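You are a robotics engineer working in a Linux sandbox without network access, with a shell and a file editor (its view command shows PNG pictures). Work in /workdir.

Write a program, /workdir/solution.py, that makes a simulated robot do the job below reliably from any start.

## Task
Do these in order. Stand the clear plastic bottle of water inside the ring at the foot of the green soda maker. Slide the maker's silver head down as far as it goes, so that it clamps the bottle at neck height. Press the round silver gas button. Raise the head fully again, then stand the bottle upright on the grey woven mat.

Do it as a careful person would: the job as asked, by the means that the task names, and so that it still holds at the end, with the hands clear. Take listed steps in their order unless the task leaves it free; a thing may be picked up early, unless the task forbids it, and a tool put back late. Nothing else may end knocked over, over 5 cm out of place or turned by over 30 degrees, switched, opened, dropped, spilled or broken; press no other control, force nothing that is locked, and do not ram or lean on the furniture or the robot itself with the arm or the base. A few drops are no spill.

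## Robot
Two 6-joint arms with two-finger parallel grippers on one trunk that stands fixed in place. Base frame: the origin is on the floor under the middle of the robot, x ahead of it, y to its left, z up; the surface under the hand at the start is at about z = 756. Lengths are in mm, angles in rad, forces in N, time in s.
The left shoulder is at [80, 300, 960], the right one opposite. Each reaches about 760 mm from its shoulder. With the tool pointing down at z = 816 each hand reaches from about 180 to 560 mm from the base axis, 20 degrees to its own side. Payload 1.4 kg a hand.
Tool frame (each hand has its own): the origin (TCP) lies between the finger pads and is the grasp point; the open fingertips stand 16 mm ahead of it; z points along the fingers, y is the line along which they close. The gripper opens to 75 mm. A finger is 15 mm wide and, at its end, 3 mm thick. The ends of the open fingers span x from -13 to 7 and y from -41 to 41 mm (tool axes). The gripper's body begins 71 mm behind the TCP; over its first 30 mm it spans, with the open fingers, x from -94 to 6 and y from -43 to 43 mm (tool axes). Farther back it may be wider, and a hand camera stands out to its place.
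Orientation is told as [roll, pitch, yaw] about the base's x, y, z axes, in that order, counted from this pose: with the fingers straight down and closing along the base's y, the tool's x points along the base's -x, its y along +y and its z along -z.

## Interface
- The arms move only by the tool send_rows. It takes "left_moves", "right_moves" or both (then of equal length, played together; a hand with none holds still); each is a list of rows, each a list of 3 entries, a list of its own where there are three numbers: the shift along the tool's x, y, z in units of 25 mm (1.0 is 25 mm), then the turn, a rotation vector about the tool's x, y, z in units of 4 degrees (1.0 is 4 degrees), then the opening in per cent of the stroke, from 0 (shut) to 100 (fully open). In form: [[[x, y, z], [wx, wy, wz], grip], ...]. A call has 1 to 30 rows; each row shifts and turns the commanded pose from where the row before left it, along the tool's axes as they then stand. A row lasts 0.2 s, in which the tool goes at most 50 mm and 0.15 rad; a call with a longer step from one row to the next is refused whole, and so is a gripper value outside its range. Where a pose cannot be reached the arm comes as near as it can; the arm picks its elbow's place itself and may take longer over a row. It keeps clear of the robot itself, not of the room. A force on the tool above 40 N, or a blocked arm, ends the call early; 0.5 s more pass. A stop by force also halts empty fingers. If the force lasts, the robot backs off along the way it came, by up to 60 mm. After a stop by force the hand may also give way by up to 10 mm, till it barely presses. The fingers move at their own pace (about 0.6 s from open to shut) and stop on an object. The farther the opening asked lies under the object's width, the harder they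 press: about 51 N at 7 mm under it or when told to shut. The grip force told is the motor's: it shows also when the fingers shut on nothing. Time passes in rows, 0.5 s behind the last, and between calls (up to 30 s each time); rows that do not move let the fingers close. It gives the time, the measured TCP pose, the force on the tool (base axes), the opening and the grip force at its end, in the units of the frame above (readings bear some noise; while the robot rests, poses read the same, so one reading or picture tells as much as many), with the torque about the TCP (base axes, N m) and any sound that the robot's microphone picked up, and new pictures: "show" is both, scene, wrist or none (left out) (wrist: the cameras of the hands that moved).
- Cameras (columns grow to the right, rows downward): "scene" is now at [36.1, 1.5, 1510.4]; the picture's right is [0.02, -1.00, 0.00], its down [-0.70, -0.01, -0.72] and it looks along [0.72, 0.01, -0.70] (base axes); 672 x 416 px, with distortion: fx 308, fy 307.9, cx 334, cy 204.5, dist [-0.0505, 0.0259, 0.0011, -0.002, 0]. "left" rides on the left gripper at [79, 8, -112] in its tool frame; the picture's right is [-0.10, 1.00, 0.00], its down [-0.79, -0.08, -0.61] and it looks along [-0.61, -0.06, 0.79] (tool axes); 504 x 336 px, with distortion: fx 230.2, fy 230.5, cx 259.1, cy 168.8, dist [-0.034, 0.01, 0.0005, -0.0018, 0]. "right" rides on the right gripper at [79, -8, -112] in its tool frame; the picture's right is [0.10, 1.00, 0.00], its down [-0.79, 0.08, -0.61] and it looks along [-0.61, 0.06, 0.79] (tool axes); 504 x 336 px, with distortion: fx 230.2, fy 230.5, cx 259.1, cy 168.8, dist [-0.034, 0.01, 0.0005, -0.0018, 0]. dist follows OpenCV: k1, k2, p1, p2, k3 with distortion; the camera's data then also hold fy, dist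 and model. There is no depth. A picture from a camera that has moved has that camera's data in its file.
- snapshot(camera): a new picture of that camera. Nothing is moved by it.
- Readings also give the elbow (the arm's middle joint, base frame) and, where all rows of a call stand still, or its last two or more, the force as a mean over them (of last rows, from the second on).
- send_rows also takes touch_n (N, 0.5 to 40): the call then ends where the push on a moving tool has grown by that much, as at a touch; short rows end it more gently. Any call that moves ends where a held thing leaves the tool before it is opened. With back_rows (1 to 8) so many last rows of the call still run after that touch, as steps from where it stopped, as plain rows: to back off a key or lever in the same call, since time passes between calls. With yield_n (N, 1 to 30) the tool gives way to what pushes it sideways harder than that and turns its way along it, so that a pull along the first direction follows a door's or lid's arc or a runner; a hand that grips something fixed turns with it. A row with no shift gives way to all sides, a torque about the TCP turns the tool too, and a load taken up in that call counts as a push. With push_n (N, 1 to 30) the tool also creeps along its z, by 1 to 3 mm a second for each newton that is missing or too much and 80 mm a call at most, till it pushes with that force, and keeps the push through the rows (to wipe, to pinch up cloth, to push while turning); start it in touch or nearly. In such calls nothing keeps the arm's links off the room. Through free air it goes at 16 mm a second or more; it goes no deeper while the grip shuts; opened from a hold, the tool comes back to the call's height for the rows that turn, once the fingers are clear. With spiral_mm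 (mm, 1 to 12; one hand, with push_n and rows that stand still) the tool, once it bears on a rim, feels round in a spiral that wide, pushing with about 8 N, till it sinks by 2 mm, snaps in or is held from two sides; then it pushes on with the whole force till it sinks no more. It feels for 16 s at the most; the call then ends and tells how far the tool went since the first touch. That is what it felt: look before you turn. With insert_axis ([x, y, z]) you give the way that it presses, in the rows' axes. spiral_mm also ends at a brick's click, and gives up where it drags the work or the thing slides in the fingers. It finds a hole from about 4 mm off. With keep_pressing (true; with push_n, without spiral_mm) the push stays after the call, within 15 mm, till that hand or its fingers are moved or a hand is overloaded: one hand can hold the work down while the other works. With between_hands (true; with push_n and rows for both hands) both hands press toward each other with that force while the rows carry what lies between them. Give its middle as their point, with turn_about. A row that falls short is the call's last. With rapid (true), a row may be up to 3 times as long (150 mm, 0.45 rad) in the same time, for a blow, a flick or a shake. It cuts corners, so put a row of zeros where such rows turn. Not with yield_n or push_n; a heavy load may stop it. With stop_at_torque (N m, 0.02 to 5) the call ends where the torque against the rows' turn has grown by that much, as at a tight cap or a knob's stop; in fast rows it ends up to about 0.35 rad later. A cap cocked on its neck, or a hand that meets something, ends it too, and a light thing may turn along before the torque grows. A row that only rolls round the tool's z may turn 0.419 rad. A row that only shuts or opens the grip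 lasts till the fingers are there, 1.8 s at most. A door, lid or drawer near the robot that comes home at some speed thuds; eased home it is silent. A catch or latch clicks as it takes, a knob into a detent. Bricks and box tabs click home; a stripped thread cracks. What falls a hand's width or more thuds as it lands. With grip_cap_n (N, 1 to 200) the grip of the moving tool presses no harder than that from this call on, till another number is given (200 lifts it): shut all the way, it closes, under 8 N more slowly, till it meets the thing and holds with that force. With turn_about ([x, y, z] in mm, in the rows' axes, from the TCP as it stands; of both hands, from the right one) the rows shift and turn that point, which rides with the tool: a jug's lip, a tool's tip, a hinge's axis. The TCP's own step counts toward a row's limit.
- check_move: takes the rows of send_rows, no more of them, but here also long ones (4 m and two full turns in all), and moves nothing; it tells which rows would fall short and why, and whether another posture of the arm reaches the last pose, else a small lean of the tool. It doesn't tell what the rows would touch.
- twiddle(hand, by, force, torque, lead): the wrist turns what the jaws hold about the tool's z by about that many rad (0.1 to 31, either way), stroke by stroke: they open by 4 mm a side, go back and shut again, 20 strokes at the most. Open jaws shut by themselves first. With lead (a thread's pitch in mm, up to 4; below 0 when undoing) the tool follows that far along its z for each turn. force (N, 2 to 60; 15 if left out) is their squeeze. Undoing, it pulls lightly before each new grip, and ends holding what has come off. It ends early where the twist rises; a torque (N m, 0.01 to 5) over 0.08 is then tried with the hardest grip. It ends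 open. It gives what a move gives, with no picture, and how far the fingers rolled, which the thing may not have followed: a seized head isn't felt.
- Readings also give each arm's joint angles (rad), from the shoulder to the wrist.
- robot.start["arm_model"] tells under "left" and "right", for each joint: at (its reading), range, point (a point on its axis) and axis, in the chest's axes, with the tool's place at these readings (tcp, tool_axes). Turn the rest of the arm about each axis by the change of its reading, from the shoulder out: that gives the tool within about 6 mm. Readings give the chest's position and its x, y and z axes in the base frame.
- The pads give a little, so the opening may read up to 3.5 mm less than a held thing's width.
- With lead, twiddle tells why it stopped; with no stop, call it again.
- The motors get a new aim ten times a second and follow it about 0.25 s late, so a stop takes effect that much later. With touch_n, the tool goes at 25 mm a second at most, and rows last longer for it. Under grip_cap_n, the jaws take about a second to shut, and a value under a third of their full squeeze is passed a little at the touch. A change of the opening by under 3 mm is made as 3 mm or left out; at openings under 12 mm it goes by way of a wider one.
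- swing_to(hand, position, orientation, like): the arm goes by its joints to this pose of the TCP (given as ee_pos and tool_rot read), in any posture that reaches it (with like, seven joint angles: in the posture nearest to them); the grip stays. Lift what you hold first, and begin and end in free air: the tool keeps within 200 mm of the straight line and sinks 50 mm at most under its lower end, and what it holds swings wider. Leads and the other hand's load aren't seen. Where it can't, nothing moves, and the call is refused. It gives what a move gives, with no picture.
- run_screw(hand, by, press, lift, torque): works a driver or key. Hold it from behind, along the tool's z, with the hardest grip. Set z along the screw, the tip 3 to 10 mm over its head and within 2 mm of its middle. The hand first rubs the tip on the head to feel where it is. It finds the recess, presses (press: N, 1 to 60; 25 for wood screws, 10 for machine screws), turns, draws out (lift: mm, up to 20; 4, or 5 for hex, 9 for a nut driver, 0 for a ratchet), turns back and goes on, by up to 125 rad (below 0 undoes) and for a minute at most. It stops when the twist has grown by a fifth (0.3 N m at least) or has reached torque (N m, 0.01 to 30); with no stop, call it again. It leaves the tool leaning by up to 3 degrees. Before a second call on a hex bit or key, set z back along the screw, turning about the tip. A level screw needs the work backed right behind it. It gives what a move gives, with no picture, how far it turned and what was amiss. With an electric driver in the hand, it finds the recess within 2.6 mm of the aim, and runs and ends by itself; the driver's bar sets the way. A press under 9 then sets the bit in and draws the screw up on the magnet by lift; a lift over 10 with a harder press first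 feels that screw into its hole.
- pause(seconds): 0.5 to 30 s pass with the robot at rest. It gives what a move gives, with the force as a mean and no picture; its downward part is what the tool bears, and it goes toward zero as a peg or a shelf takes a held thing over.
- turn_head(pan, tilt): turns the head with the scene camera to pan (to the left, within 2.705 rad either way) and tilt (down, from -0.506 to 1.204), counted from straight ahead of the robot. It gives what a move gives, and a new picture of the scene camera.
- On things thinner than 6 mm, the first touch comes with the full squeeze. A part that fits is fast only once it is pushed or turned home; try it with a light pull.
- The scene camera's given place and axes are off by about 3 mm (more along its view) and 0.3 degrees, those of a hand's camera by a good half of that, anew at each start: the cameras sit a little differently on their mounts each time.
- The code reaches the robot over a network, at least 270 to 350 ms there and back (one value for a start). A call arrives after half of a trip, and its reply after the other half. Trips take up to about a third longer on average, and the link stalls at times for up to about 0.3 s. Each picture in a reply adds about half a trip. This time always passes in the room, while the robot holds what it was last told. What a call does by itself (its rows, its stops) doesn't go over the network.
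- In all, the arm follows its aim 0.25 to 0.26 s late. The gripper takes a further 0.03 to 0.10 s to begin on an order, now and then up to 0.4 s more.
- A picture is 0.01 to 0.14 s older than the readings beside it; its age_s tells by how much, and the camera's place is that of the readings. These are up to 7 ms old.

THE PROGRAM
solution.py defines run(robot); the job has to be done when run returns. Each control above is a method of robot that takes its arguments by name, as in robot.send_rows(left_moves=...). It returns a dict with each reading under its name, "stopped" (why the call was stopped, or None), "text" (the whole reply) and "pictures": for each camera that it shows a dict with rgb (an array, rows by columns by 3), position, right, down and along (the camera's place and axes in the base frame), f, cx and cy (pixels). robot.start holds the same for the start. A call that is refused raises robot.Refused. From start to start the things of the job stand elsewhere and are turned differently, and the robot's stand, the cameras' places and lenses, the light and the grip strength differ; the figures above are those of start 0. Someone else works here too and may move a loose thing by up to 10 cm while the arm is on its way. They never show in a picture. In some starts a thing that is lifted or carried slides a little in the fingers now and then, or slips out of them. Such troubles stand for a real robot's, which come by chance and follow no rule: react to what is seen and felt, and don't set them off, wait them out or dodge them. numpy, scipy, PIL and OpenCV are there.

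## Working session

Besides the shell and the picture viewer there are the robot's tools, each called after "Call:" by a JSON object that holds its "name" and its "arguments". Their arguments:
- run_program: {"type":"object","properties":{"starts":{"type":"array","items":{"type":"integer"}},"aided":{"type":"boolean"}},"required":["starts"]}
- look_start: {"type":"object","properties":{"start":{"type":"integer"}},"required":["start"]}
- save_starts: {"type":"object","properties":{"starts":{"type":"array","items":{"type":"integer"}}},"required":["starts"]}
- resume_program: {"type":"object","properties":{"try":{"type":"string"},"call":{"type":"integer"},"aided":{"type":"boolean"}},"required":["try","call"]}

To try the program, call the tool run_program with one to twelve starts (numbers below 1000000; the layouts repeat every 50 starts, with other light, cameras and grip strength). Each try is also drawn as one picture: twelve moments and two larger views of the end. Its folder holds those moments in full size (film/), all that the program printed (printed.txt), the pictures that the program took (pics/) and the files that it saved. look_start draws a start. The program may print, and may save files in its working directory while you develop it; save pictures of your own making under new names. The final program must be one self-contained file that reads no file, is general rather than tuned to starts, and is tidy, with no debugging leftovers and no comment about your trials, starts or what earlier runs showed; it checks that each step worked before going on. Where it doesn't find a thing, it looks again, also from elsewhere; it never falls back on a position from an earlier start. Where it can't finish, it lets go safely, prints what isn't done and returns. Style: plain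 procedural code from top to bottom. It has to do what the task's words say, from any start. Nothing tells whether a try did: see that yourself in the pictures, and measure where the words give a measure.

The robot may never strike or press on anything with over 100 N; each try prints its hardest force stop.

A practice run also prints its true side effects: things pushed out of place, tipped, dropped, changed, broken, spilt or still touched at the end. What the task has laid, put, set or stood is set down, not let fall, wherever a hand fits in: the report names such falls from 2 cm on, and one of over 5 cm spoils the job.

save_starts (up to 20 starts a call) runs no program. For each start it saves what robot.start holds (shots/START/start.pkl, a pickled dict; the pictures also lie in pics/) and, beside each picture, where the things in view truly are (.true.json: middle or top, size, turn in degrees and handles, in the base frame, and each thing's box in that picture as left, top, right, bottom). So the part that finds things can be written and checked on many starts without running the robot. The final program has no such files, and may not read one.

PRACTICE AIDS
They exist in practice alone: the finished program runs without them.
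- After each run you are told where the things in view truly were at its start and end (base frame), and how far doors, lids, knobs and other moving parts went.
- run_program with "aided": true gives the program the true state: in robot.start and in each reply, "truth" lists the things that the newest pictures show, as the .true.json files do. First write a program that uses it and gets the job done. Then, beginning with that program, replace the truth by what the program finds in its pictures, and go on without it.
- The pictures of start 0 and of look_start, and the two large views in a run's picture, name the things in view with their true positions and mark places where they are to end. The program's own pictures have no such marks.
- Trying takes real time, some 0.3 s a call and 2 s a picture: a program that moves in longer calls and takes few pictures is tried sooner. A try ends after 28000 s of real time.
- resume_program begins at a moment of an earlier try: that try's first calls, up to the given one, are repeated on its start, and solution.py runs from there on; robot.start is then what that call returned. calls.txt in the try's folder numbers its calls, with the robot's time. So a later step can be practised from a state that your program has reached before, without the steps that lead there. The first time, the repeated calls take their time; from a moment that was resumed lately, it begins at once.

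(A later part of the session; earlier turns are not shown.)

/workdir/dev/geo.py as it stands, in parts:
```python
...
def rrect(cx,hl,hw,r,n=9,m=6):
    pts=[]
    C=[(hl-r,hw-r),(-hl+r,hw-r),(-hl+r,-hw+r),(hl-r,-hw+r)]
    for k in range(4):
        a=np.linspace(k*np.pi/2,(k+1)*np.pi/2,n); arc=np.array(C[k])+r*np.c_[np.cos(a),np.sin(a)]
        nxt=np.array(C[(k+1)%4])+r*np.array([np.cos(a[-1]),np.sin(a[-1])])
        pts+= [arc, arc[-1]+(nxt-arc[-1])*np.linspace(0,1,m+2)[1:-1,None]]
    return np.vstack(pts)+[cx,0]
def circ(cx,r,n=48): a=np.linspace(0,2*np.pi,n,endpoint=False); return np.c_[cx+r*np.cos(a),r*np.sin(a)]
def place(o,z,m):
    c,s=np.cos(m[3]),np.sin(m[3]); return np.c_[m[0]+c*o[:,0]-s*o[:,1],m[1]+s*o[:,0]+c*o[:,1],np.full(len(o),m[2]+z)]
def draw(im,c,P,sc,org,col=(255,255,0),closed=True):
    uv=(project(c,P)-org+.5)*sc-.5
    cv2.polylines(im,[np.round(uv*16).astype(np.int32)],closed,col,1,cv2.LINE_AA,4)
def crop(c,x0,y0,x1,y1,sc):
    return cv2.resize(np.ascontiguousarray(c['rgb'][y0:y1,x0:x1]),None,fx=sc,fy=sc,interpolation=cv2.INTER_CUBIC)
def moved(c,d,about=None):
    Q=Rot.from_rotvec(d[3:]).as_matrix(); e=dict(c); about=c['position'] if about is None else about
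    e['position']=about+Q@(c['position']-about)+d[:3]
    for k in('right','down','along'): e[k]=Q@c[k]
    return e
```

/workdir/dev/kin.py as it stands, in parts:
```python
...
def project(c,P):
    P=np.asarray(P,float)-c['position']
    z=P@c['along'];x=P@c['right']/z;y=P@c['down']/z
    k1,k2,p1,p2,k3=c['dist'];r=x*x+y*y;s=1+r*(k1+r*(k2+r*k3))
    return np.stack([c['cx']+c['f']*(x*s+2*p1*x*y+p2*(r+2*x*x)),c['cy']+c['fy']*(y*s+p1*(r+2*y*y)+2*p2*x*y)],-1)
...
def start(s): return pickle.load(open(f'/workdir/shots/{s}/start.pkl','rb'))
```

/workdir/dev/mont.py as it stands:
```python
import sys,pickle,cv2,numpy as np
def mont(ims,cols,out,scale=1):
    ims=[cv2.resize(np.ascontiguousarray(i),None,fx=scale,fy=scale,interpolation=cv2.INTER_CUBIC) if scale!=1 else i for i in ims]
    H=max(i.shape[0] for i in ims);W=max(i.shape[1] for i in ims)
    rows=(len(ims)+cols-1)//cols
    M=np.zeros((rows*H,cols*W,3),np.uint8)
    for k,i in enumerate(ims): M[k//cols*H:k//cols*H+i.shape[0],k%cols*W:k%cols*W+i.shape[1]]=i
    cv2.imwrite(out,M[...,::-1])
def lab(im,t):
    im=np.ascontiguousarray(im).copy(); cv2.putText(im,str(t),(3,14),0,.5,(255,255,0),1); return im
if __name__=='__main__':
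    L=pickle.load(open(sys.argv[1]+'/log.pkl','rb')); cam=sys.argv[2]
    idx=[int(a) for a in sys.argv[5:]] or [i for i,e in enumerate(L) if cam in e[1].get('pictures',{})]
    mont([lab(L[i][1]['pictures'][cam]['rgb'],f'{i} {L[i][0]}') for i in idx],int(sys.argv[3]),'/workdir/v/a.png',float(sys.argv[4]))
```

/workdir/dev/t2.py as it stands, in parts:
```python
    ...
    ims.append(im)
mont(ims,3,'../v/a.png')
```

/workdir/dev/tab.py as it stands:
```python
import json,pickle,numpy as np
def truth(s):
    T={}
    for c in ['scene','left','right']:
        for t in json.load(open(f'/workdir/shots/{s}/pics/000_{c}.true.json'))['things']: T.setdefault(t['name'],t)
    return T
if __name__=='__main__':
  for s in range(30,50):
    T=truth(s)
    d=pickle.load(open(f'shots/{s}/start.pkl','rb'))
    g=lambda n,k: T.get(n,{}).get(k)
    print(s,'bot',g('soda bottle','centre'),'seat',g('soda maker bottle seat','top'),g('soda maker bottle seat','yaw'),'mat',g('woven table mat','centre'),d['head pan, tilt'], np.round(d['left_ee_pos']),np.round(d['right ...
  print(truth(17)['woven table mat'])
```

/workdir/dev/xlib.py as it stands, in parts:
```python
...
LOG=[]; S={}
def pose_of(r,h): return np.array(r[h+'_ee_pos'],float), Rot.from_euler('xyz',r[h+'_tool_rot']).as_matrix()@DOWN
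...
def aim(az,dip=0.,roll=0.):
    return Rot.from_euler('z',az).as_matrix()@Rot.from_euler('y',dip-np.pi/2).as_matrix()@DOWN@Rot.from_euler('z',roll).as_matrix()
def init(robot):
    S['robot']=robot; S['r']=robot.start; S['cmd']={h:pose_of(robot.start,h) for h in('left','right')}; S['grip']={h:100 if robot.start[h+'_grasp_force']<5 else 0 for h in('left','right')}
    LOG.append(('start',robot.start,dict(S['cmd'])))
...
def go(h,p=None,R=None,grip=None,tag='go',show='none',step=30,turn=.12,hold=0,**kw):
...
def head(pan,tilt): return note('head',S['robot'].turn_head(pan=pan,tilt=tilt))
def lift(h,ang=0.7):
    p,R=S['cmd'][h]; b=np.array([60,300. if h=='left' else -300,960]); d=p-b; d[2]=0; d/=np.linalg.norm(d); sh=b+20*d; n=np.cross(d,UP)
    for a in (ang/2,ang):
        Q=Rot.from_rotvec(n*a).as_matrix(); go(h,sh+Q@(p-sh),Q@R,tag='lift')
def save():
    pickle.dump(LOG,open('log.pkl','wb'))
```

View /workdir/v/a.png

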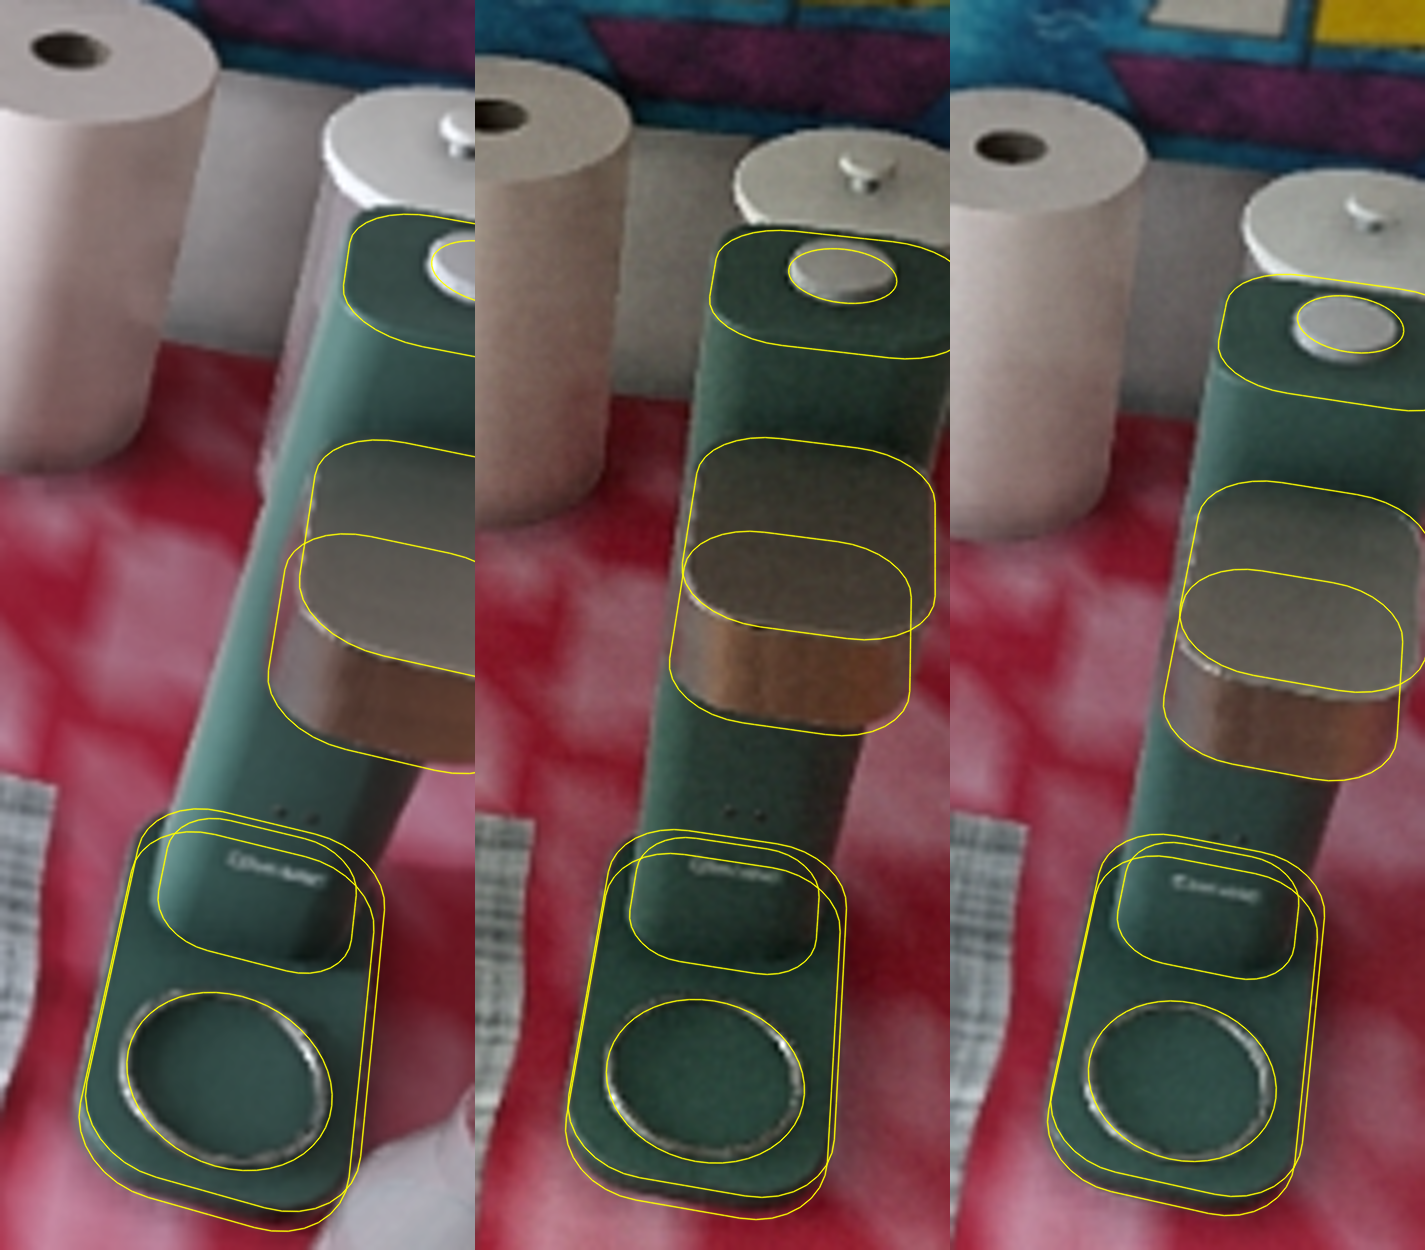

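```bash
cd /workdir; cat >> dev/geo.py <<'E'
D0=dict(bc=53,bl=115,bw=65,br=40,bh=20,cc=118,cl=45,cw=50,cr=30,ct=370,hc=13,hl=58,hw=45,hr=30,h0=284,h1=330,tr=21,tt=377,nl=20)
def solids(D,drop=0):
    return [((D['bc'],D['bl'],D['bw'],D['br']),-D['bh'],0),((D['cc'],D['cl'],D['cw'],D['cr']),0,D['ct']),((D['hc'],D['hl'],D['hw'],D['hr']),D['h0']-drop,D['h1']-drop),((D['cc'],D['tr'],D['tr'],D['tr']-.01),D['ct'],D['tt'])]
def sdf(sh,z0,z1,P):
    q=np.abs(P[...,:2]-[sh[0],0])-[sh[1]-sh[3],sh[2]-sh[3]]
    d=np.linalg.norm(np.maximum(q,0),axis=-1)+np.minimum(q.max(-1),0)-sh[3]
    return np.maximum(d,np.maximum(z0-P[...,2],P[...,2]-z1))
def edges(D,eye,drop=0,sel=None):
    """points, tangents in the maker frame; sel freezes the choice"""
    out=[];newsel=[]
    for k,(sh,z0,z1) in enumerate(solids(D,drop)):
        o=rrect(*sh,n=7,m=8 if k<3 else 0); t=np.roll(o,-1,0)-np.roll(o,1,0); t/=np.linalg.norm(t,axis=1)[:,None]+1e-9
        n=np.c_[t[:,1],-t[:,0]]; front=((eye[:2]-o)*n).sum(1)>0
        top=~front if eye[2]>z1 else front; bot=front if eye[2]>z0 else ~front
        if k==1: bot=bot&False
        if k==2 : top=top|(front&(eye[2]>z1)); bot=bot|front
        if sel: top,bot=sel[k]
        newsel.append((top,bot))
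        for z,w in ((z1,top),(z0,bot)):
            out.append(np.c_[o[w],np.full(w.sum(),z),t[w],np.zeros(w.sum()),np.full(w.sum(),k)])
        if k<3:
            f=rrect(*sh,n=40,m=0)-eye[:2]; mid=np.array([sh[0],0])-eye[:2]; a=np.arctan2(f@[-mid[1],mid[0]],f@mid)
            N=40 if k==1 else 4
            for i in (a.argmin(),a.argmax()):
                out.append(np.c_[np.tile(f[i]+eye[:2],(N,1)),np.linspace(z0,z1,N+2)[1:-1],np.tile([0,0,1,k],(N,1))])
    E=np.vstack(out); return E[:,:3],E[:,3:6],E[:,6].astype(int),newsel
def visible(D,eye,P,drop=0):
    d=eye-P; d/=np.linalg.norm(d,axis=1)[:,None]; Q=P[:,None]+d[:,None]*np.arange(4,500,6)[None,:,None]
    return np.all([sdf(*s,Q).min(1)>-1.5 for s in solids(D,drop)],0)
def local(c,m):
    Q=Rot.from_euler('z',-m[3]).as_matrix(); e=dict(c); e['position']=Q@(c['position']-m[:3])
    for k in('right','down','along'): e[k]=Q@c[k]
    return e
def green(rgb):
    f=gaussian_filter(rgb.astype(float),(0.6,.6,0)); return (f[...,1]-f[...,0])/(f[...,1]+f[...,0]+20)
def sample(im,uv):
    if im.ndim==2: return map_coordinates(im,[uv[...,1],uv[...,0]],order=1,mode='nearest')
    return np.stack([sample(im[...,k],uv) for k in range(im.shape[2])],-1)
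def seek(im,uv,n,reach):
    s=np.arange(-reach-1,reach+1.01,.25); v=sample(im,uv[:,None]+n[:,None]*s[None,:,None])
    g=np.linalg.norm(v[:,8:]-v[:,:-8],axis=-1) if v.ndim==3 else np.abs(v[:,8:]-v[:,:-8]); s=s[4:-4]
    i=(g*np.exp(-.5*(s/reach)**2)).argmax(1); return s[i],g[np.arange(len(i)),i]
E
cat > dev/t3.py <<'E'
from geo import *
from mont import *
from tab import truth
import sys
np.set_printoptions(precision=1,suppress=True,linewidth=150)
L=pickle.load(open('../runs/005_start0/log.pkl','rb'))
m=np.array([512,-70,777,0.])
views=[]
for i in (10,11,12,13,14,15,16,17,18,20,23):
    r=L[i][1]; c=local(r['pictures']['left'],m); rr=r if 'left_ee_pos' in r else L[i-1][1]
    views.append(dict(c=c,tcp=pose_of(rr,'left')[0]-m[:3],R=pose_of(rr,'left')[1],d=np.zeros(6),hand=True,i=i))
st=np.array([v['c']['rgb'] for v in views]).astype(float); gm=(np.median(st,0).max(-1)<100)&(st.std(0).mean(-1)<25)
gm=cv2.dilate(cv2.morphologyEx(gm.astype(np.uint8),cv2.MORPH_OPEN,np.ones((3,3))),np.ones((13,13)))>0
for s in (0,2,3,8,9,11,12,19,23,30):
    T=truth(s); views.append(dict(c=local(start(s)['pictures']['scene'],np.array([*T['soda maker bottle seat']['top'],0.])),d=np.zeros(6),hand=False,i=s,tcp=None))
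D=dict(D0)
def match(v,reach,useg):
    c=moved(v['c'],v['d'],v['tcp']); P,T,K,sel=edges(D,c['position'],.8)
    ok=visible(D,c['position'],P,.8)&((P-c['position'])@c['along']>30); uv=project(c,P); t=project(c,P+T)-uv; t/=np.linalg.norm(t,axis=1)[:,None]+1e-9; n=np.c_[t[:,1],-t[:,0]]
    H,W=c['rgb'].shape[:2]; ok&=(uv>3).all(1)&(uv<[W-4,H-4]).all(1)
    if v['hand']: ok&=sample(gm.astype(float),uv)<.5
    if useg: ok&=K<2
    s,g=seek(np.clip(green(c['rgb']),-0.05,.12)*600 if useg else c['rgb'].astype(float),uv,n,reach); ok&=g>20
    v['M']=(sel,ok,uv+n*s[:,None],n)
def res(v,d,D):
    c=moved(v['c'],d,v['tcp']); sel,ok,q,n=v['M']; P=edges(D,c['position'],.8,sel)[0]
    pr=d/([15]*3+[.1]*3) if v['hand'] else d/([3]*3+[.005]*3)
    return np.r_[((project(c,P)-q)*n).sum(1)[ok],pr]
for reach,ug in ((25,1),(20,1),(12,1),(8,1),(5,0),(3,0)):
    for v in views:
        if not v['hand'] and reach>5: continue
        match(v,reach,ug); v['d']=least_squares(lambda d:res(v,d,D),v['d'],loss='cauchy',f_scale=reach/4,x_scale=[1,1,1,.01,.01,.01]).x
keys=[k for k in D if k not in('nl','bc','bl','bw','ct','tt','cc')]
for it in range(3):
    for v in views: match(v,3,0)
    def F(x):
        E={**D,**dict(zip(keys,x))}; return np.concatenate([res(v,x[len(keys)+6*j:][:6],E) for j,v in enumerate(views)])
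    x0=np.r_[[D[k] for k in keys],np.concatenate([v['d'] for v in views])]
    sp=np.vstack([np.tile(np.r_[np.ones(len(keys)),np.repeat(np.arange(len(views))==j,6)],(len(res(v,v['d'],D)),1)) for j,v in enumerate(views)])
    o=least_squares(F,x0,loss='cauchy',f_scale=.6,jac_sparsity=sp,x_scale='jac',max_nfev=12)
    D.update(zip(keys,o.x))
    for j,v in enumerate(views): v['d']=o.x[len(keys)+6*j:][:6]
    print({k:round(float(x),1) for k,x in D.items()},np.median(np.abs(o.fun)))
ims=[]
for v in views:
    print(v['i'],v['d'][:3],np.degrees(v['d'][3:]), (v['R'].T@v['d'][:3],np.degrees(v['R'].T@v['d'][3:]),L[min(v['i'],22)][1]['left_joint angles']) if v['hand'] else '')
    if v['hand']:
        c=moved(v['c'],v['d'],v['tcp']); im=c['rgb'].copy(); P=edges(D,c['position'],.8,v['M'][0])[0]
        for u in project(c,P)[v['M'][1]]: cv2.circle(im,tuple(np.round(u).astype(int).tolist()),1,(255,255,0),-1)
        ims.append(lab(im,v['i']))
mont(ims,3,'../v/a.png')
pickle.dump((views,D,gm),open('fit1.pkl','wb'))
E
cd dev; time python3 t3.py
```

```text
{'bc': 53.0, 'bl': 115.0, 'bw': 65.0, 'br': 41.2, 'bh': 19.9, 'cc': 118.0, 'cl': 44.7, 'cw': 50.0, 'cr': 29.3, 'ct': 370.0, 'hc': 12.7, 'hl': 59.1, 'hw': 44.5, 'hr': 29.5, 'h0': 285.2, 'h1': 329.6, 'tr': 19.4, 'tt': 377.0, 'nl': 20.0} 0.4292855118869143
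{'bc': 53.0, 'bl': 115.0, 'bw': 65.0, 'br': 41.5, 'bh': 19.6, 'cc': 118.0, 'cl': 44.3, 'cw': 50.0, 'cr': 28.8, 'ct': 370.0, 'hc': 12.5, 'hl': 59.7, 'hw': 44.4, 'hr': 29.5, 'h0': 285.7, 'h1': 329.4, 'tr': 19.3, 'tt': 377.0, 'nl': 20.0} 0.4492131754612987
{'bc': 53.0, 'bl': 115.0, 'bw': 65.0, 'br': 41.7, 'bh': 19.5, 'cc': 118.0, 'cl': 44.0, 'cw': 49.9, 'cr': 28.4, 'ct': 370.0, 'hc': 12.3, 'hl': 59.9, 'hw': 44.3, 'hr': 29.6, 'h0': 286.0, 'h1': 329.4, 'tr': 19.2, 'tt': 377.0, 'nl': 20.0} 0.46398383092537876
10 [ 13.1  17.  -15.6] [ 0.7 -4.  -4.5] (array([15.4, 21.5, -2.4]), array([ 4.5, -2.3,  3.4]), [0.202, -0.054, 0.0, 2.667, -1.035, 0.998, 0.005])
11 [ 23.  -18.9 -75.8] [-10.4 -14.4  -1.5] (array([75.9,  3.2, 29.2]), array([  1.6, -17.5,   2.8]), [0.51, 0.141, 0.0, 2.45, -1.028, 1.293, 0.005])
12 [-39.2 -32.   23.6] [ 2.6 -1.1 13. ] (array([-27.8, -44.1,  20.1]), array([-13.1,   2.4,  -0.8]), [0.218, 0.325, 0.0, 1.925, -0.257, 0.429, -0.396])
13 [ 23.9  49.1 -53.5] [  7.5   3.5 -14. ] (array([69.4, 31.9, -0.3]), array([12.2,  8. ,  7.2]), [0.278, 0.763, 0.0, 0.384, 1.491, 0.803, -0.909])
14 [-2.1  2.  -3.5] [-1.9 -2.3 -0.9] (array([ 4. , -1.7,  1.1]), array([-0.9, -2.3,  1.9]), [0.333, 0.625, 0.0, 1.353, 0.763, 0.972, -0.937])
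15 [-1.1  0.6 -3.2] [-1.4 -2.3 -0.6] (array([ 2.6, -1. ,  1.9]), array([-1.2, -1.8,  1.7]), [0.433, 0.766, 0.0, 1.414, 0.506, 1.014, -0.833])
16 [ 6.3  8.1 -3.6] [-1.   0.4 -4. ] (array([ 3.7, 10. ,  1.9]), array([ 2.8, -0.5,  3. ]), [0.546, 0.522, 0.0, 1.745, 0.379, 1.401, -0.29])
17 [7.1 7.4 1.2] [ 1.7 -0.8 -4.8] (array([-0.9, 10.2, -0.8]), array([3.2, 0.6, 4. ]), [0.374, 0.002, 0.0, 1.47, 0.674, 1.22, -0.222])
18 [ 1.2 -4.5 -1.6] [ 2.  -1.6 -0.9] (array([-0.4, -2.7,  4.1]), array([-0.4,  0.1,  2.7]), [0.405, 0.559, 0.0, 0.316, 1.223, 1.312, -0.152])
20 [ 2.3  8.3 -6.7] [ 1.2 -2.7 -3.4] (array([ 8.8,  6.2, -1.8]), array([ 1.5, -0.3,  4.3]), [0.719, 0.113, 0.0, 1.77, 0.227, 1.293, -0.164])
23 [ 3.4 10.4 -0.2] [ 2.7 -0.1 -3.8] (array([ 0.3, 11. , -0.3]), array([2.7, 0.9, 3.7]), [0.227, -0.429, 0.0, 2.178, 0.183, 1.454, -0.04])
0 [-7.6  4.3  0.3] [ 0.1 -0.  -0.6] 
2 [ 0.9  8.8 -3.7] [-0.1 -0.  -1. ] 
3 [-1.7 -0.4 -3.5] [-0. -0. -0.] 
8 [-0.4  1.   0.5] [-0.1 -0.  -0.2] 
9 [-0.5  8.7 -0.4] [-0.  -0.1 -0.9] 
11 [-9.   5.7  8.5] [-0.1 -0.2 -0.6] 
12 [-3.4  1.   1.8] [-0.2 -0.1 -0.3] 
19 [-7.9  7.3  3.5] [-0.2 -0.3 -0.4] 
23 [-9.   5.9  6.4] [ 0.1  0.1 -0.6] 
30 [ 0.  11.2 -2.1] [-0.2  0.3 -1. ] 
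real	0m26.279s
user	0m26.309s
sys	0m0.152s
```

View /workdir/v/a.png

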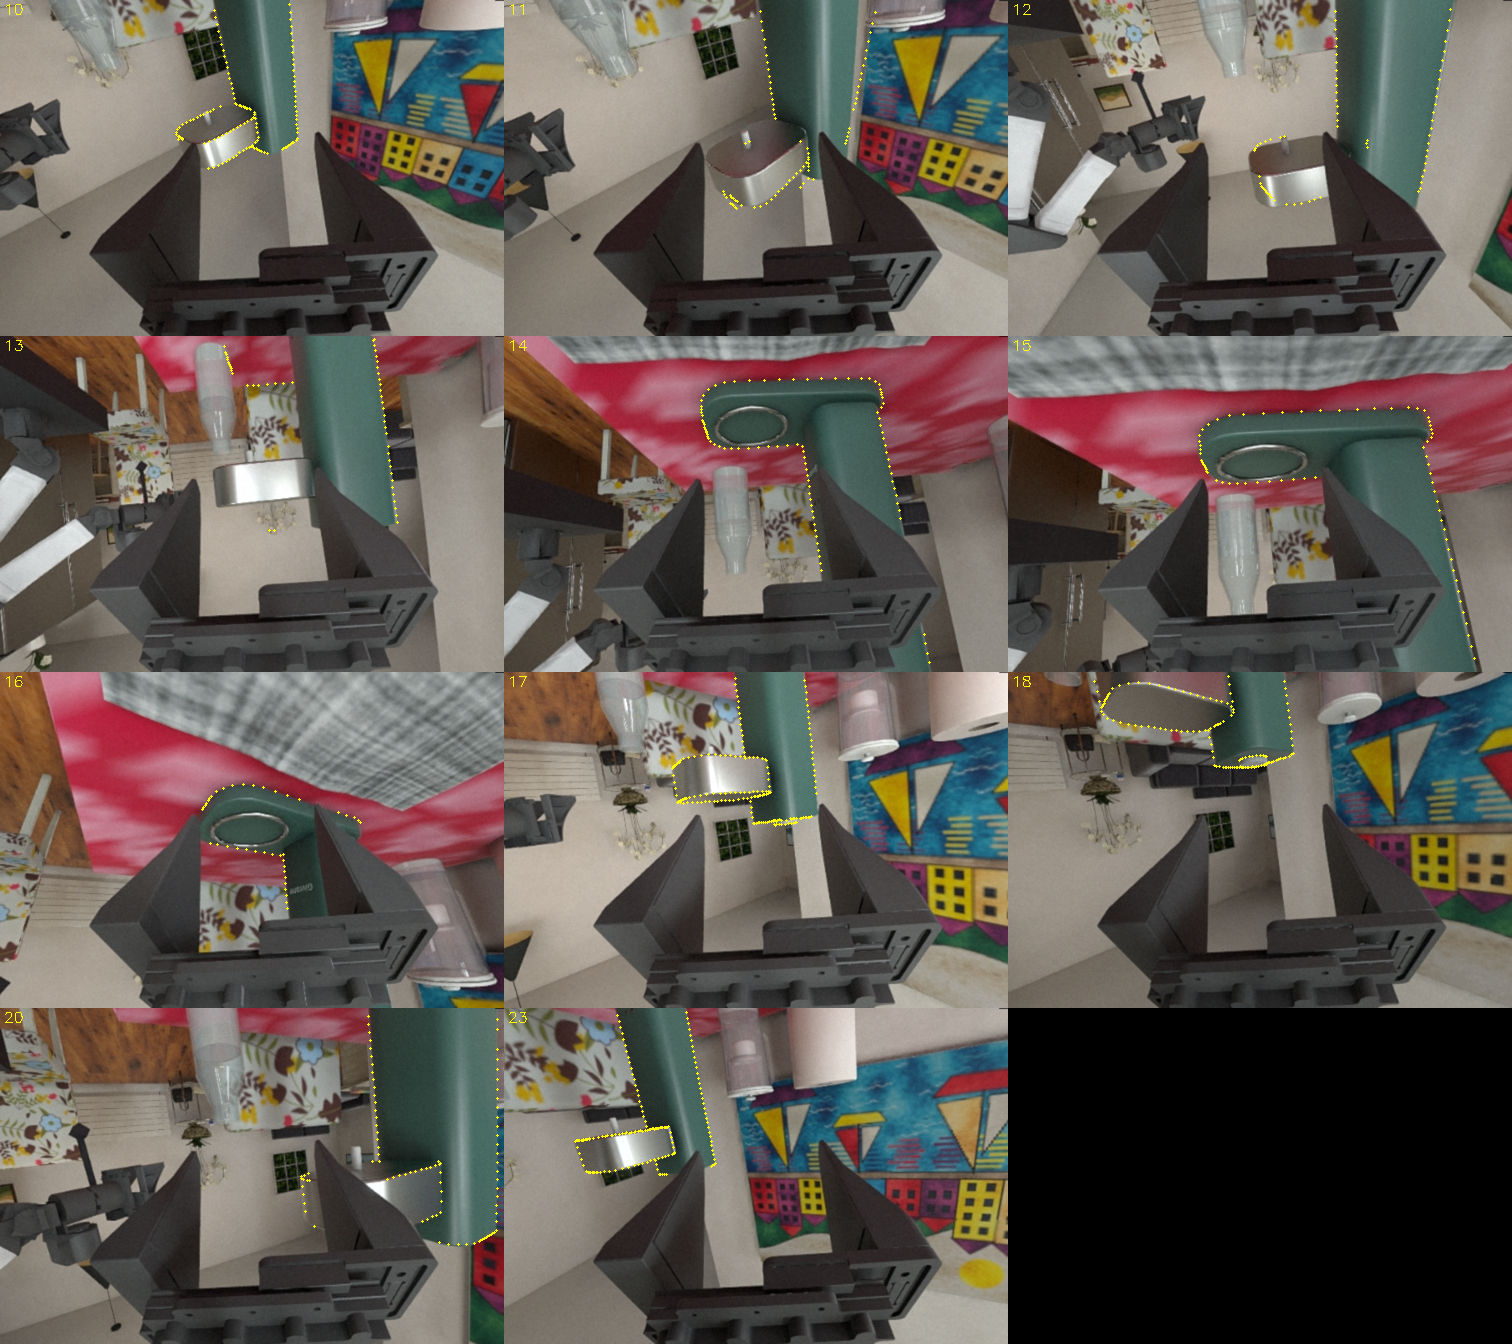

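```bash
cd /workdir; cat >> dev/geo.py <<'E'
PROF=np.array([(0,37),(4,40),(140,40),(160,38),(180,31),(200,22),(225,22)],float)
E
cat > dev/t4.py <<'E'
from geo import *
from mont import *
from tab import truth
views,D,gm=pickle.load(open('fit1.pkl','rb'))
ims=[]
def show(c,b,sc):
    u=project(c,np.array([b,b+[0,0,225]])); ctr=u.mean(0).astype(int); x0,y0=max(0,ctr[0]-250//sc),max(0,ctr[1]-400//sc)
    im=crop(c,x0,y0,x0+500//sc,y0+800//sc,sc); im0=im.copy()
    for z,r in PROF: draw(im,c,place(circ(0,r),z,[*b,0]),sc,(x0,y0))
    return cv2.addWeighted(im,.5,im0,.5,0)
for v in views:
    if v['hand'] and v['i'] in(14,15):
        c=moved(v['c'],v['d'],v['tcp']); ims.append(show(c,np.array([468-512,-289+70,-20.]),6))
    if not v['hand'] and v['i'] in(2,3,8):
        c=moved(v['c'],v['d']); T=truth(v['i']); ims.append(show(c,np.array(T['soda bottle']['centre'])-T['soda maker bottle seat']['top']-[0,0,112],8))
v=views[5]; c=moved(v['c'],v['d'],v['tcp']); im=crop(c,185,80,310,170,4)
for r,z in((46,2.5),(52,2.5)): draw(im,c,place(circ(0,r),z,[0,0,0,0]),4,(185,80))
ims.append(np.vstack([im,crop(c,185,80,310,170,4)]))
mont(ims,3,'../v/a.png')
E
cd dev; time python3 t4.py
```

```text
real	0m0.489s
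user	0m0.598s
sys	0m0.072s
```

View /workdir/v/a.png

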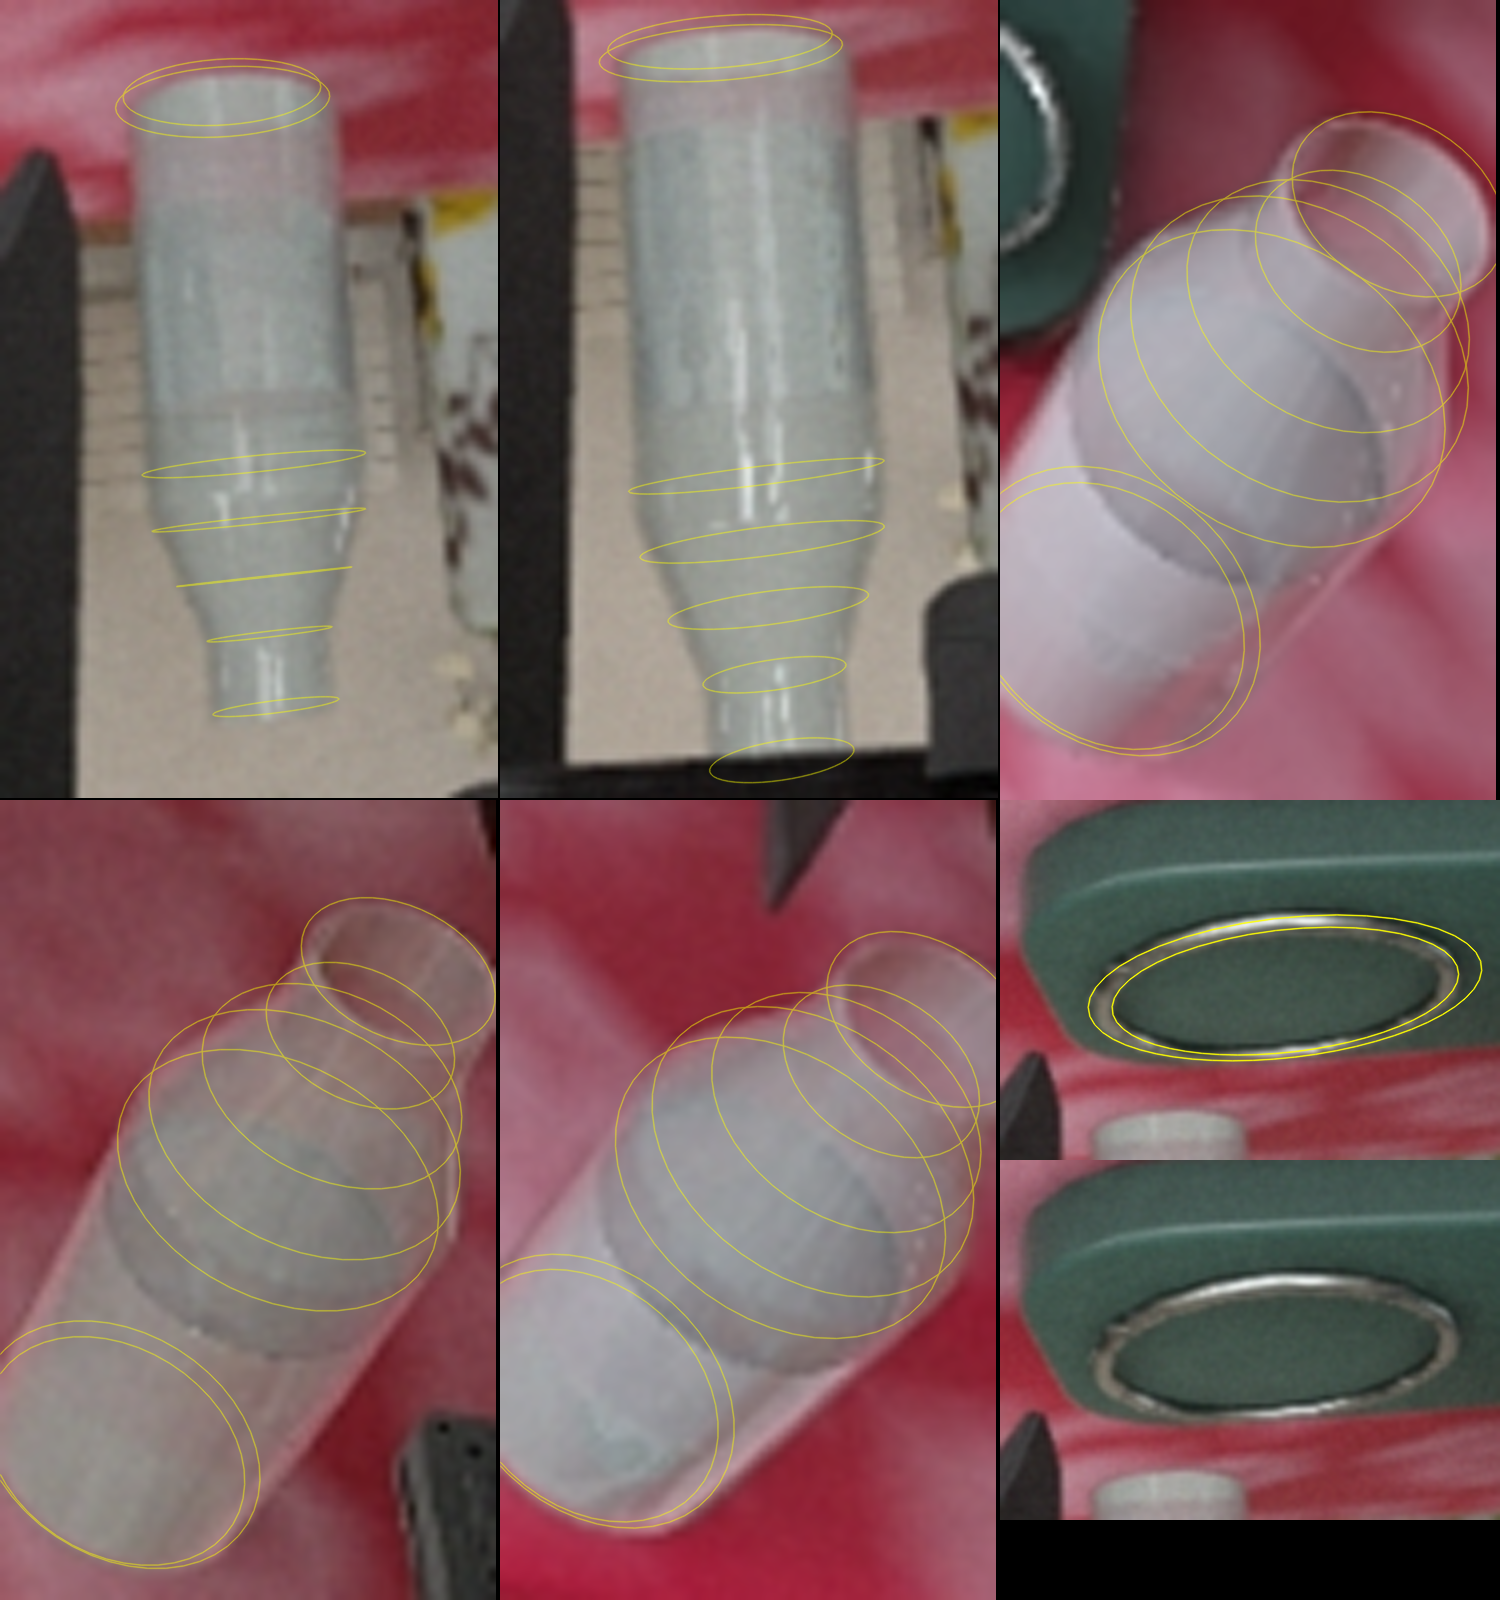

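```bash
cd /workdir; cat >> dev/xlib.py <<'E'
def thing(name,r=None):
    for e in ([(0,r)] if r else LOG[::-1]):
        t=e[1].get('truth')
        if isinstance(t,dict): t=t.get('things',t)
        for x in t or []:
            if x['name']==name: return x
def tb():
    t=thing('soda bottle',LOG[-1][1]); h=thing('soda maker head',LOG[-1][1]); m=thing('soda maker bottle seat',LOG[-1][1])
    print('     bottle',t and (t['centre'],t['tilt'],t['yaw'],t['foot_top_z']),'head',h and h['now'],'seat',m and (m['top'],m['yaw']))
def settle(h,p,R,n=3,tol=1.5,**kw):
    p=np.array(p,float)
    for i in range(n):
        q,Q=pose_of(S['r'],h); cp,cR=S['cmd'][h]
        if np.linalg.norm(p-q)<tol: break
        go(h,cp+(p-q),R@Q.T@cR,tag='settle',hold=1,**kw)
E
cat > dev/x2.py <<'E'
def run(robot):
    init(robot)
    try:
        print(robot.start.get('truth'))
        lift('right')
        head(-0.25,0.95)
        b=np.array(thing('soda bottle')['centre']); seat=np.array(thing('soda maker bottle seat')['top'])
        R=aim(rad(2),0); h='right'
        go(h,[b[0],b[1],1080],R)
        go(h,[b[0],b[1],1020],R,show='both'); tb()
        go(h,[b[0],b[1],972],R,step=10); settle(h,[b[0],b[1],970],R); go(h,show='both'); tb()
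        go(h,grip=0,hold=3,show='both',tag='close'); tb()
        for k in range(4):
            go(h,S['cmd'][h][0]+[0,0,10],step=5,hold=2,show='both',tag='up'); tb()
        z=S['cmd'][h][0][2]+10
        R=aim(rad(40),0)
        go(h,[430,-180,z],R,step=15,turn=.06,show='both'); tb()
        go(h,[seat[0]-20,seat[1]-20,z],R,step=15,hold=2,show='both'); tb()
        go(h,[seat[0],seat[1],z],R,step=10,hold=2,show='both'); tb()
        for k in range(3):
            c=np.array(thing('soda bottle')['centre']); d=seat-c; d[2]=0
            go(h,S['cmd'][h][0]+d,step=5,hold=2,show='both',tag='fix'); tb()
        for k in range(8):
            go(h,S['cmd'][h][0]-[0,0,6],step=3,hold=2,show='both',tag='down'); tb()
        go(h,grip=100,hold=3,show='both',tag='open'); tb()
    finally: save()
E
cat dev/xlib.py dev/x2.py > solution.py
```

```text
(no output)
```

Call:
{"name": "run_program", "arguments": {"starts": [0], "aided": true}}

```text
start 0: the program ran to its end; ended at 62 s after 28 calls; force stops 0; side effects: soda bottle tipped; spilled 230 ml or g; soda is still touched; soda bottle is still touched; something was spilt; picture: runs/006_start0/film.png
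truly, at the start (base frame, mm): soda bottle middle [468.0, -289.0, 869.0], turned 89.0 degrees; soda maker bottle seat top [512.0, -70.0, 777.0], turned -90.0 degrees; soda maker head middle [525.0, -70.0, 1084.0], slid to 0.8 (shut 0.0, open 58.0); soda maker gas button middle [630.0, -70.0, 1151.0], slid to -0.0 (shut 0.0, open 3.0); woven table mat middle [505.0, 260.0, 758.0], its own corners [[665.0, 502.0, 758.0], [334.0, 488.0, 760.0], [351.0, 27.0, 758.0], [682.0, 41.0, 759.0]], 100% lying open; soda maker middle [565.0, -70.0, 952.0], turned -90.0 degrees
truly, at the end (base frame, mm): soda bottle middle [542.0, -33.0, 820.0], turned 153.0 degrees; soda maker bottle seat top [547.0, -15.0, 777.0], turned -109.0 degrees; soda maker head middle [559.0, -19.0, 1084.0], slid to 0.6 (shut 0.0, open 58.0); soda maker gas button middle [659.0, -54.0, 1151.0], slid to -0.0 (shut 0.0, open 3.0); woven table mat middle [505.0, 260.0, 759.0], its own corners [[665.0, 502.0, 758.0], [334.0, 488.0, 760.0], [354.0, 27.0, 758.0], [679.0, 41.0, 760.0]], 100% lying open; soda maker middle [597.0, -32.0, 952.0], turned -109.0 degrees; filter hopper middle [995.0, -95.0, 930.0], turned 20.0 degrees; filter jug lid middle [995.0, -95.0, 1013.0], turned 20.0 degrees; filter jug middle [1022.0, -85.0, 875.0], turned 20.0 degrees
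truly, parts that move: soda maker head slides from 0 (shut) to 58 (open) mm: 0.8 at the start, 0.6 to 0.8 on the way, 0.6 at the end; soda maker gas button slides from 0 (shut) to 3 (open) mm: -0 at the start, -0 to -0 on the way, -0 at the end
 p=[571.4 -18.7 959.1] dp=[-20.6   5.3 -58.7] dR=[-3.99  9.93  1.82] F=[-5.8, 0.7, -4.5] w=42.7 g=46.0 stop=None 
     bottle ([514.0, -63.0, 879.0], 41, 125.0, [767.0, 992.0]) head 0.7 seat ([534.0, -32.0, 777.0], -102.0)
20 down           t=45.1 right p=[571.4 -18.6 958.7] dp=[-20.6   5.4 -53.1] dR=[-3.99  9.93  1.82] F=[-4.6, -0.4, -2.5] w=42.5 g=45.2 stop=None 
     bottle ([514.0, -63.0, 879.0], 41, 125.0, [767.0, 992.0]) head 0.7 seat ([534.0, -32.0, 777.0], -102.0)
21 down           t=47.2 right p=[571.3 -18.3 958. ] dp=[-20.7   5.7 -47.8] dR=[-3.96  9.95  1.99] F=[-4.8, -0.3, 1.8] w=42.5 g=45.1 stop=None 
     bottle ([514.0, -63.0, 879.0], 41, 125.0, [767.0, 992.0]) head 0.7 seat ([534.0, -32.0, 777.0], -102.0)
22 down           t=49.2 right p=[570.8 -18.1 957.9] dp=[-21.2   5.9 -41.9] dR=[-3.64  9.64  2.39] F=[-5.7, 0.1, 4.9] w=42.5 g=45.7 stop=None 
     bottle ([513.0, -63.0, 879.0], 41, 125.0, [767.0, 992.0]) head 0.7 seat ([534.0, -32.0, 777.0], -102.0)
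23 down           t=51.3 right p=[570.4 -18.  957.6] dp=[-21.6   6.  -36.2] dR=[-3.46  9.46  2.56] F=[-5.5, -1.5, 7.6] w=42.5 g=45.8 stop=None 
     bottle ([513.0, -63.0, 879.0], 41, 125.0, [767.0, 992.0]) head 0.7 seat ([534.0, -32.0, 777.0], -102.0)
24 down           t=53.3 right p=[570.1 -17.9 957.3] dp=[-21.9   6.1 -30.5] dR=[-3.35  9.44  2.68] F=[-7.8, -2.4, 9.5] w=42.5 g=45.6 stop=None 
     bottle ([513.0, -63.0, 879.0], 41, 126.0, [767.0, 992.0]) head 0.7 seat ([534.0, -32.0, 777.0], -102.0)
25 down           t=55.4 right p=[570.  -18.1 957. ] dp=[-22.    5.9 -24.8] dR=[-3.2   9.31  2.91] F=[-8.5, -3.0, 12.4] w=42.5 g=46.0 stop=None 
     bottle ([513.0, -64.0, 879.0], 41, 126.0, [767.0, 992.0]) head 0.7 seat ([534.0, -32.0, 777.0], -102.0)
26 down           t=57.5 right p=[581.1 -23.9 948.6] dp=[-10.9   0.1 -27.2] dR=[-2.23  7.28  1.02] F=[-2.3, -2.0, 4.5] w=42.5 g=45.8 stop=None 
     bottle ([527.0, -68.0, 867.0], 38, 123.0, [752.0, 981.0]) head 0.7 seat ([544.0, -19.0, 777.0], -108.0)
27 down           t=59.5 right p=[581.2 -25.3 949.4] dp=[-10.8  -1.3 -20.4] dR=[-1.6   6.91  0.79] F=[-4.6, -2.6, 7.4] w=42.5 g=45.3 stop=None 
     bottle ([528.0, -69.0, 867.0], 38, 123.0, [752.0, 982.0]) head 0.7 seat ([544.0, -18.0, 777.0], -108.0)
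28 open           t=61.8 right p=[579.5 -15.9 959.7] dp=[-12.5   8.1 -10.1] dR=[-0.46  3.45  2.4 ] F=[-6.0, -0.3, 3.1] w=74.8 g=0.0 stop=None 
     bottle ([542.0, -33.0, 820.0], 91, 153.0, [765.0, 876.0]) head 0.6 seat ([547.0, -15.0, 777.0], -109.0)
```

```bash
cd /workdir; tail -n +2 runs/006_start0/printed.txt | head -34 | cut -c1-190; python3 - <<'E'
import sys; sys.path.insert(0,'dev')
from mont import *
L=pickle.load(open('runs/006_start0/log.pkl','rb'))
P=lambda i,c='scene':L[i][1]['pictures'][c]['rgb']
ims=[lab(P(i)[80:290,230:500],i) for i in (5,9,10,14,15,16)]+[lab(P(i,'right')[::-1,::-1],i) for i in (9,10,14)]
ims=[cv2.resize(i,(520,400)) for i in ims]
mont(ims,3,'v/a.png',1)
E
```

```text
1 lift           t=1.3 right p=[ 318.4 -301.6  965.7] dp=[-0.44  0.81 -1.12] dR=[-0.03  0.34 -0.05] F=[2.8, 0.2, -1.1] w=75.0 g=0.0 stop=None 
2 lift           t=2.8 right p=[ 302.5 -301.7 1046.7] dp=[ 0.47  0.56 -1.61] dR=[-0.14  0.11 -0.17] F=[1.4, -2.0, 2.6] w=75.0 g=0.1 stop=None 
4 go             t=7.0 right p=[ 467.6 -290.6 1084.4] dp=[-0.4 -1.6  4.4] dR=[-0.07 -0.27 -0.28] F=[0.4, -0.2, 3.0] w=75.0 g=0.1 stop=None 
5 go             t=8.4 right p=[ 468.1 -290.1 1025.8] dp=[ 0.1 -1.1  5.8] dR=[-0.09 -0.44 -0.34] F=[-0.4, 0.0, 3.6] w=75.0 g=0.0 stop=None 
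     bottle ([468.0, -289.0, 869.0], 0, 89.0, [757.0, 982.0]) head 0.8 seat ([512.0, -70.0, 777.0], -90.0)
6 go             t=10.6 right p=[ 467.8 -290.1  974.2] dp=[-0.2 -1.1  2.2] dR=[-0.07 -0.08 -0.11] F=[-0.2, 0.2, 3.1] w=75.0 g=0.0 stop=None 
7 settle         t=11.9 right p=[ 468.6 -289.2  970.1] dp=[ 0.4 -1.3  2.3] dR=[-0.06 -0.08 -0.22] F=[0.1, -0.3, 2.6] w=75.0 g=0.0 stop=None 
8 go             t=13.0 right p=[ 468.6 -289.2  970. ] dp=[ 0.4 -1.3  2.2] dR=[-0.05 -0.08 -0.22] F=[0.1, 0.7, 2.9] w=75.0 g=0.1 stop=None 
     bottle ([468.0, -289.0, 869.0], 0, 89.0, [757.0, 982.0]) head 0.8 seat ([512.0, -70.0, 777.0], -90.0)
9 close          t=15.8 right p=[ 468.9 -288.4  969.9] dp=[ 0.7 -0.5  2.1] dR=[-0.14 -0.34 -0.05] F=[1.3, -0.2, 1.1] w=43.6 g=49.9 stop=None 
     bottle ([468.0, -289.0, 869.0], 0, 89.0, [757.0, 982.0]) head 0.8 seat ([512.0, -70.0, 777.0], -90.0)
10 up             t=17.9 right p=[ 466.8 -287.7  970.9] dp=[-1.4  0.2 -6.9] dR=[-0.14  1.05 -0.05] F=[1.7, -0.5, -4.2] w=43.3 g=50.7 stop=None 
     bottle ([466.0, -289.0, 870.0], 1, 89.0, [757.0, 983.0]) head 0.8 seat ([512.0, -70.0, 777.0], -90.0)
11 up             t=19.9 right p=[ 464.6 -287.9  971.8] dp=[ -3.6   0.  -16. ] dR=[-0.18  2.83 -0.1 ] F=[2.3, -0.4, -4.4] w=43.3 g=49.7 stop=None 
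     bottle ([465.0, -289.0, 870.0], 2, 89.0, [757.0, 984.0]) head 0.8 seat ([512.0, -70.0, 777.0], -90.0)
12 up             t=22.0 right p=[ 462.1 -288.   972.5] dp=[ -6.1  -0.1 -25.3] dR=[-0.22  4.49  0.01] F=[0.9, -0.4, -6.1] w=43.1 g=49.0 stop=None 
     bottle ([463.0, -289.0, 871.0], 2, 89.0, [757.0, 985.0]) head 0.8 seat ([512.0, -70.0, 777.0], -90.0)
13 up             t=24.0 right p=[ 460.1 -287.6  972.2] dp=[ -8.1   0.3 -35.6] dR=[-0.25  6.5  -0.04] F=[1.6, 0.2, -7.0] w=43.1 g=48.7 stop=None 
     bottle ([459.0, -290.0, 871.0], 2, 89.0, [757.0, 984.0]) head 0.8 seat ([512.0, -70.0, 777.0], -90.0)
14 go             t=27.7 right p=[ 417.5 -184.8  973. ] dp=[-12.5  -4.8 -44.8] dR=[-1.07  9.15 -0.92] F=[-4.2, -1.0, -5.7] w=43.1 g=48.4 stop=None 
     bottle ([410.0, -182.0, 873.0], 6, 125.0, [756.0, 989.0]) head 0.8 seat ([512.0, -70.0, 777.0], -90.0)
15 go             t=30.9 right p=[ 480.7 -100.3  971.8] dp=[-11.3 -10.3 -46. ] dR=[-3.39  8.01 -0.87] F=[-5.2, -3.3, -4.6] w=42.9 g=47.6 stop=None 
     bottle ([452.0, -123.0, 874.0], 19, 124.0, [754.0, 994.0]) head 0.7 seat ([512.0, -70.0, 777.0], -90.0)
16 go             t=33.1 right p=[500.9 -81.8 966.2] dp=[-11.1 -11.8 -51.6] dR=[-3.99  8.87 -0.92] F=[-5.5, -3.8, -4.5] w=42.7 g=46.4 stop=None 
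     bottle ([461.0, -114.0, 874.0], 27, 123.0, [755.0, 992.0]) head 0.7 seat ([512.0, -70.0, 777.0], -90.0)
17 fix            t=37.7 right p=[544.2 -37.9 951. ] dp=[-18.8 -11.9 -66.8] dR=[-5.06 11.97 -0.12] F=[-8.8, -5.5, -3.2] w=42.7 g=46.6 stop=None 
     bottle ([485.0, -84.0, 873.0], 41, 122.0, [761.0, 984.0]) head 0.7 seat ([516.0, -59.0, 777.0], -94.0)
18 fix            t=40.7 right p=[568.6 -13.2 958.1] dp=[-21.4  -1.2 -59.7] dR=[-3.65 10.37  1.99] F=[-10.9, -5.1, -4.4] w=42.7 g=45.4 stop=None 
     bottle ([510.0, -58.0, 879.0], 41, 125.0, [768.0, 991.0]) head 0.7 seat ([534.0, -32.0, 777.0], -102.0)
19 fix            t=43.0 right p=[571.4 -18.7 959.1] dp=[-20.6   5.3 -58.7] dR=[-3.99  9.93  1.82] F=[-5.8, 0.7, -4.5] w=42.7 g=46.0 stop=None 
     bottle ([514.0, -63.0, 879.0], 41, 125.0, [767.0, 992.0]) head 0.7 seat ([534.0, -32.0, 777.0], -102.0)
20 down           t=45.1 right p=[571.4 -18.6 958.7] dp=[-20.6   5.4 -53.1] dR=[-3.99  9.93  1.82] F=[-4.6, -0.4, -2.5] w=42.5 g=45.2 stop=None 
     bottle ([514.0, -63.0, 879.0], 41, 125.0, [767.0, 992.0]) head 0.7 seat ([534.0, -32.0, 777.0], -102.0)
21 down           t=47.2 right p=[571.3 -18.3 958. ] dp=[-20.7   5.7 -47.8] dR=[-3.96  9.95  1.99] F=[-4.8, -0.3, 1.8] w=42.5 g=45.1 stop=None 
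```

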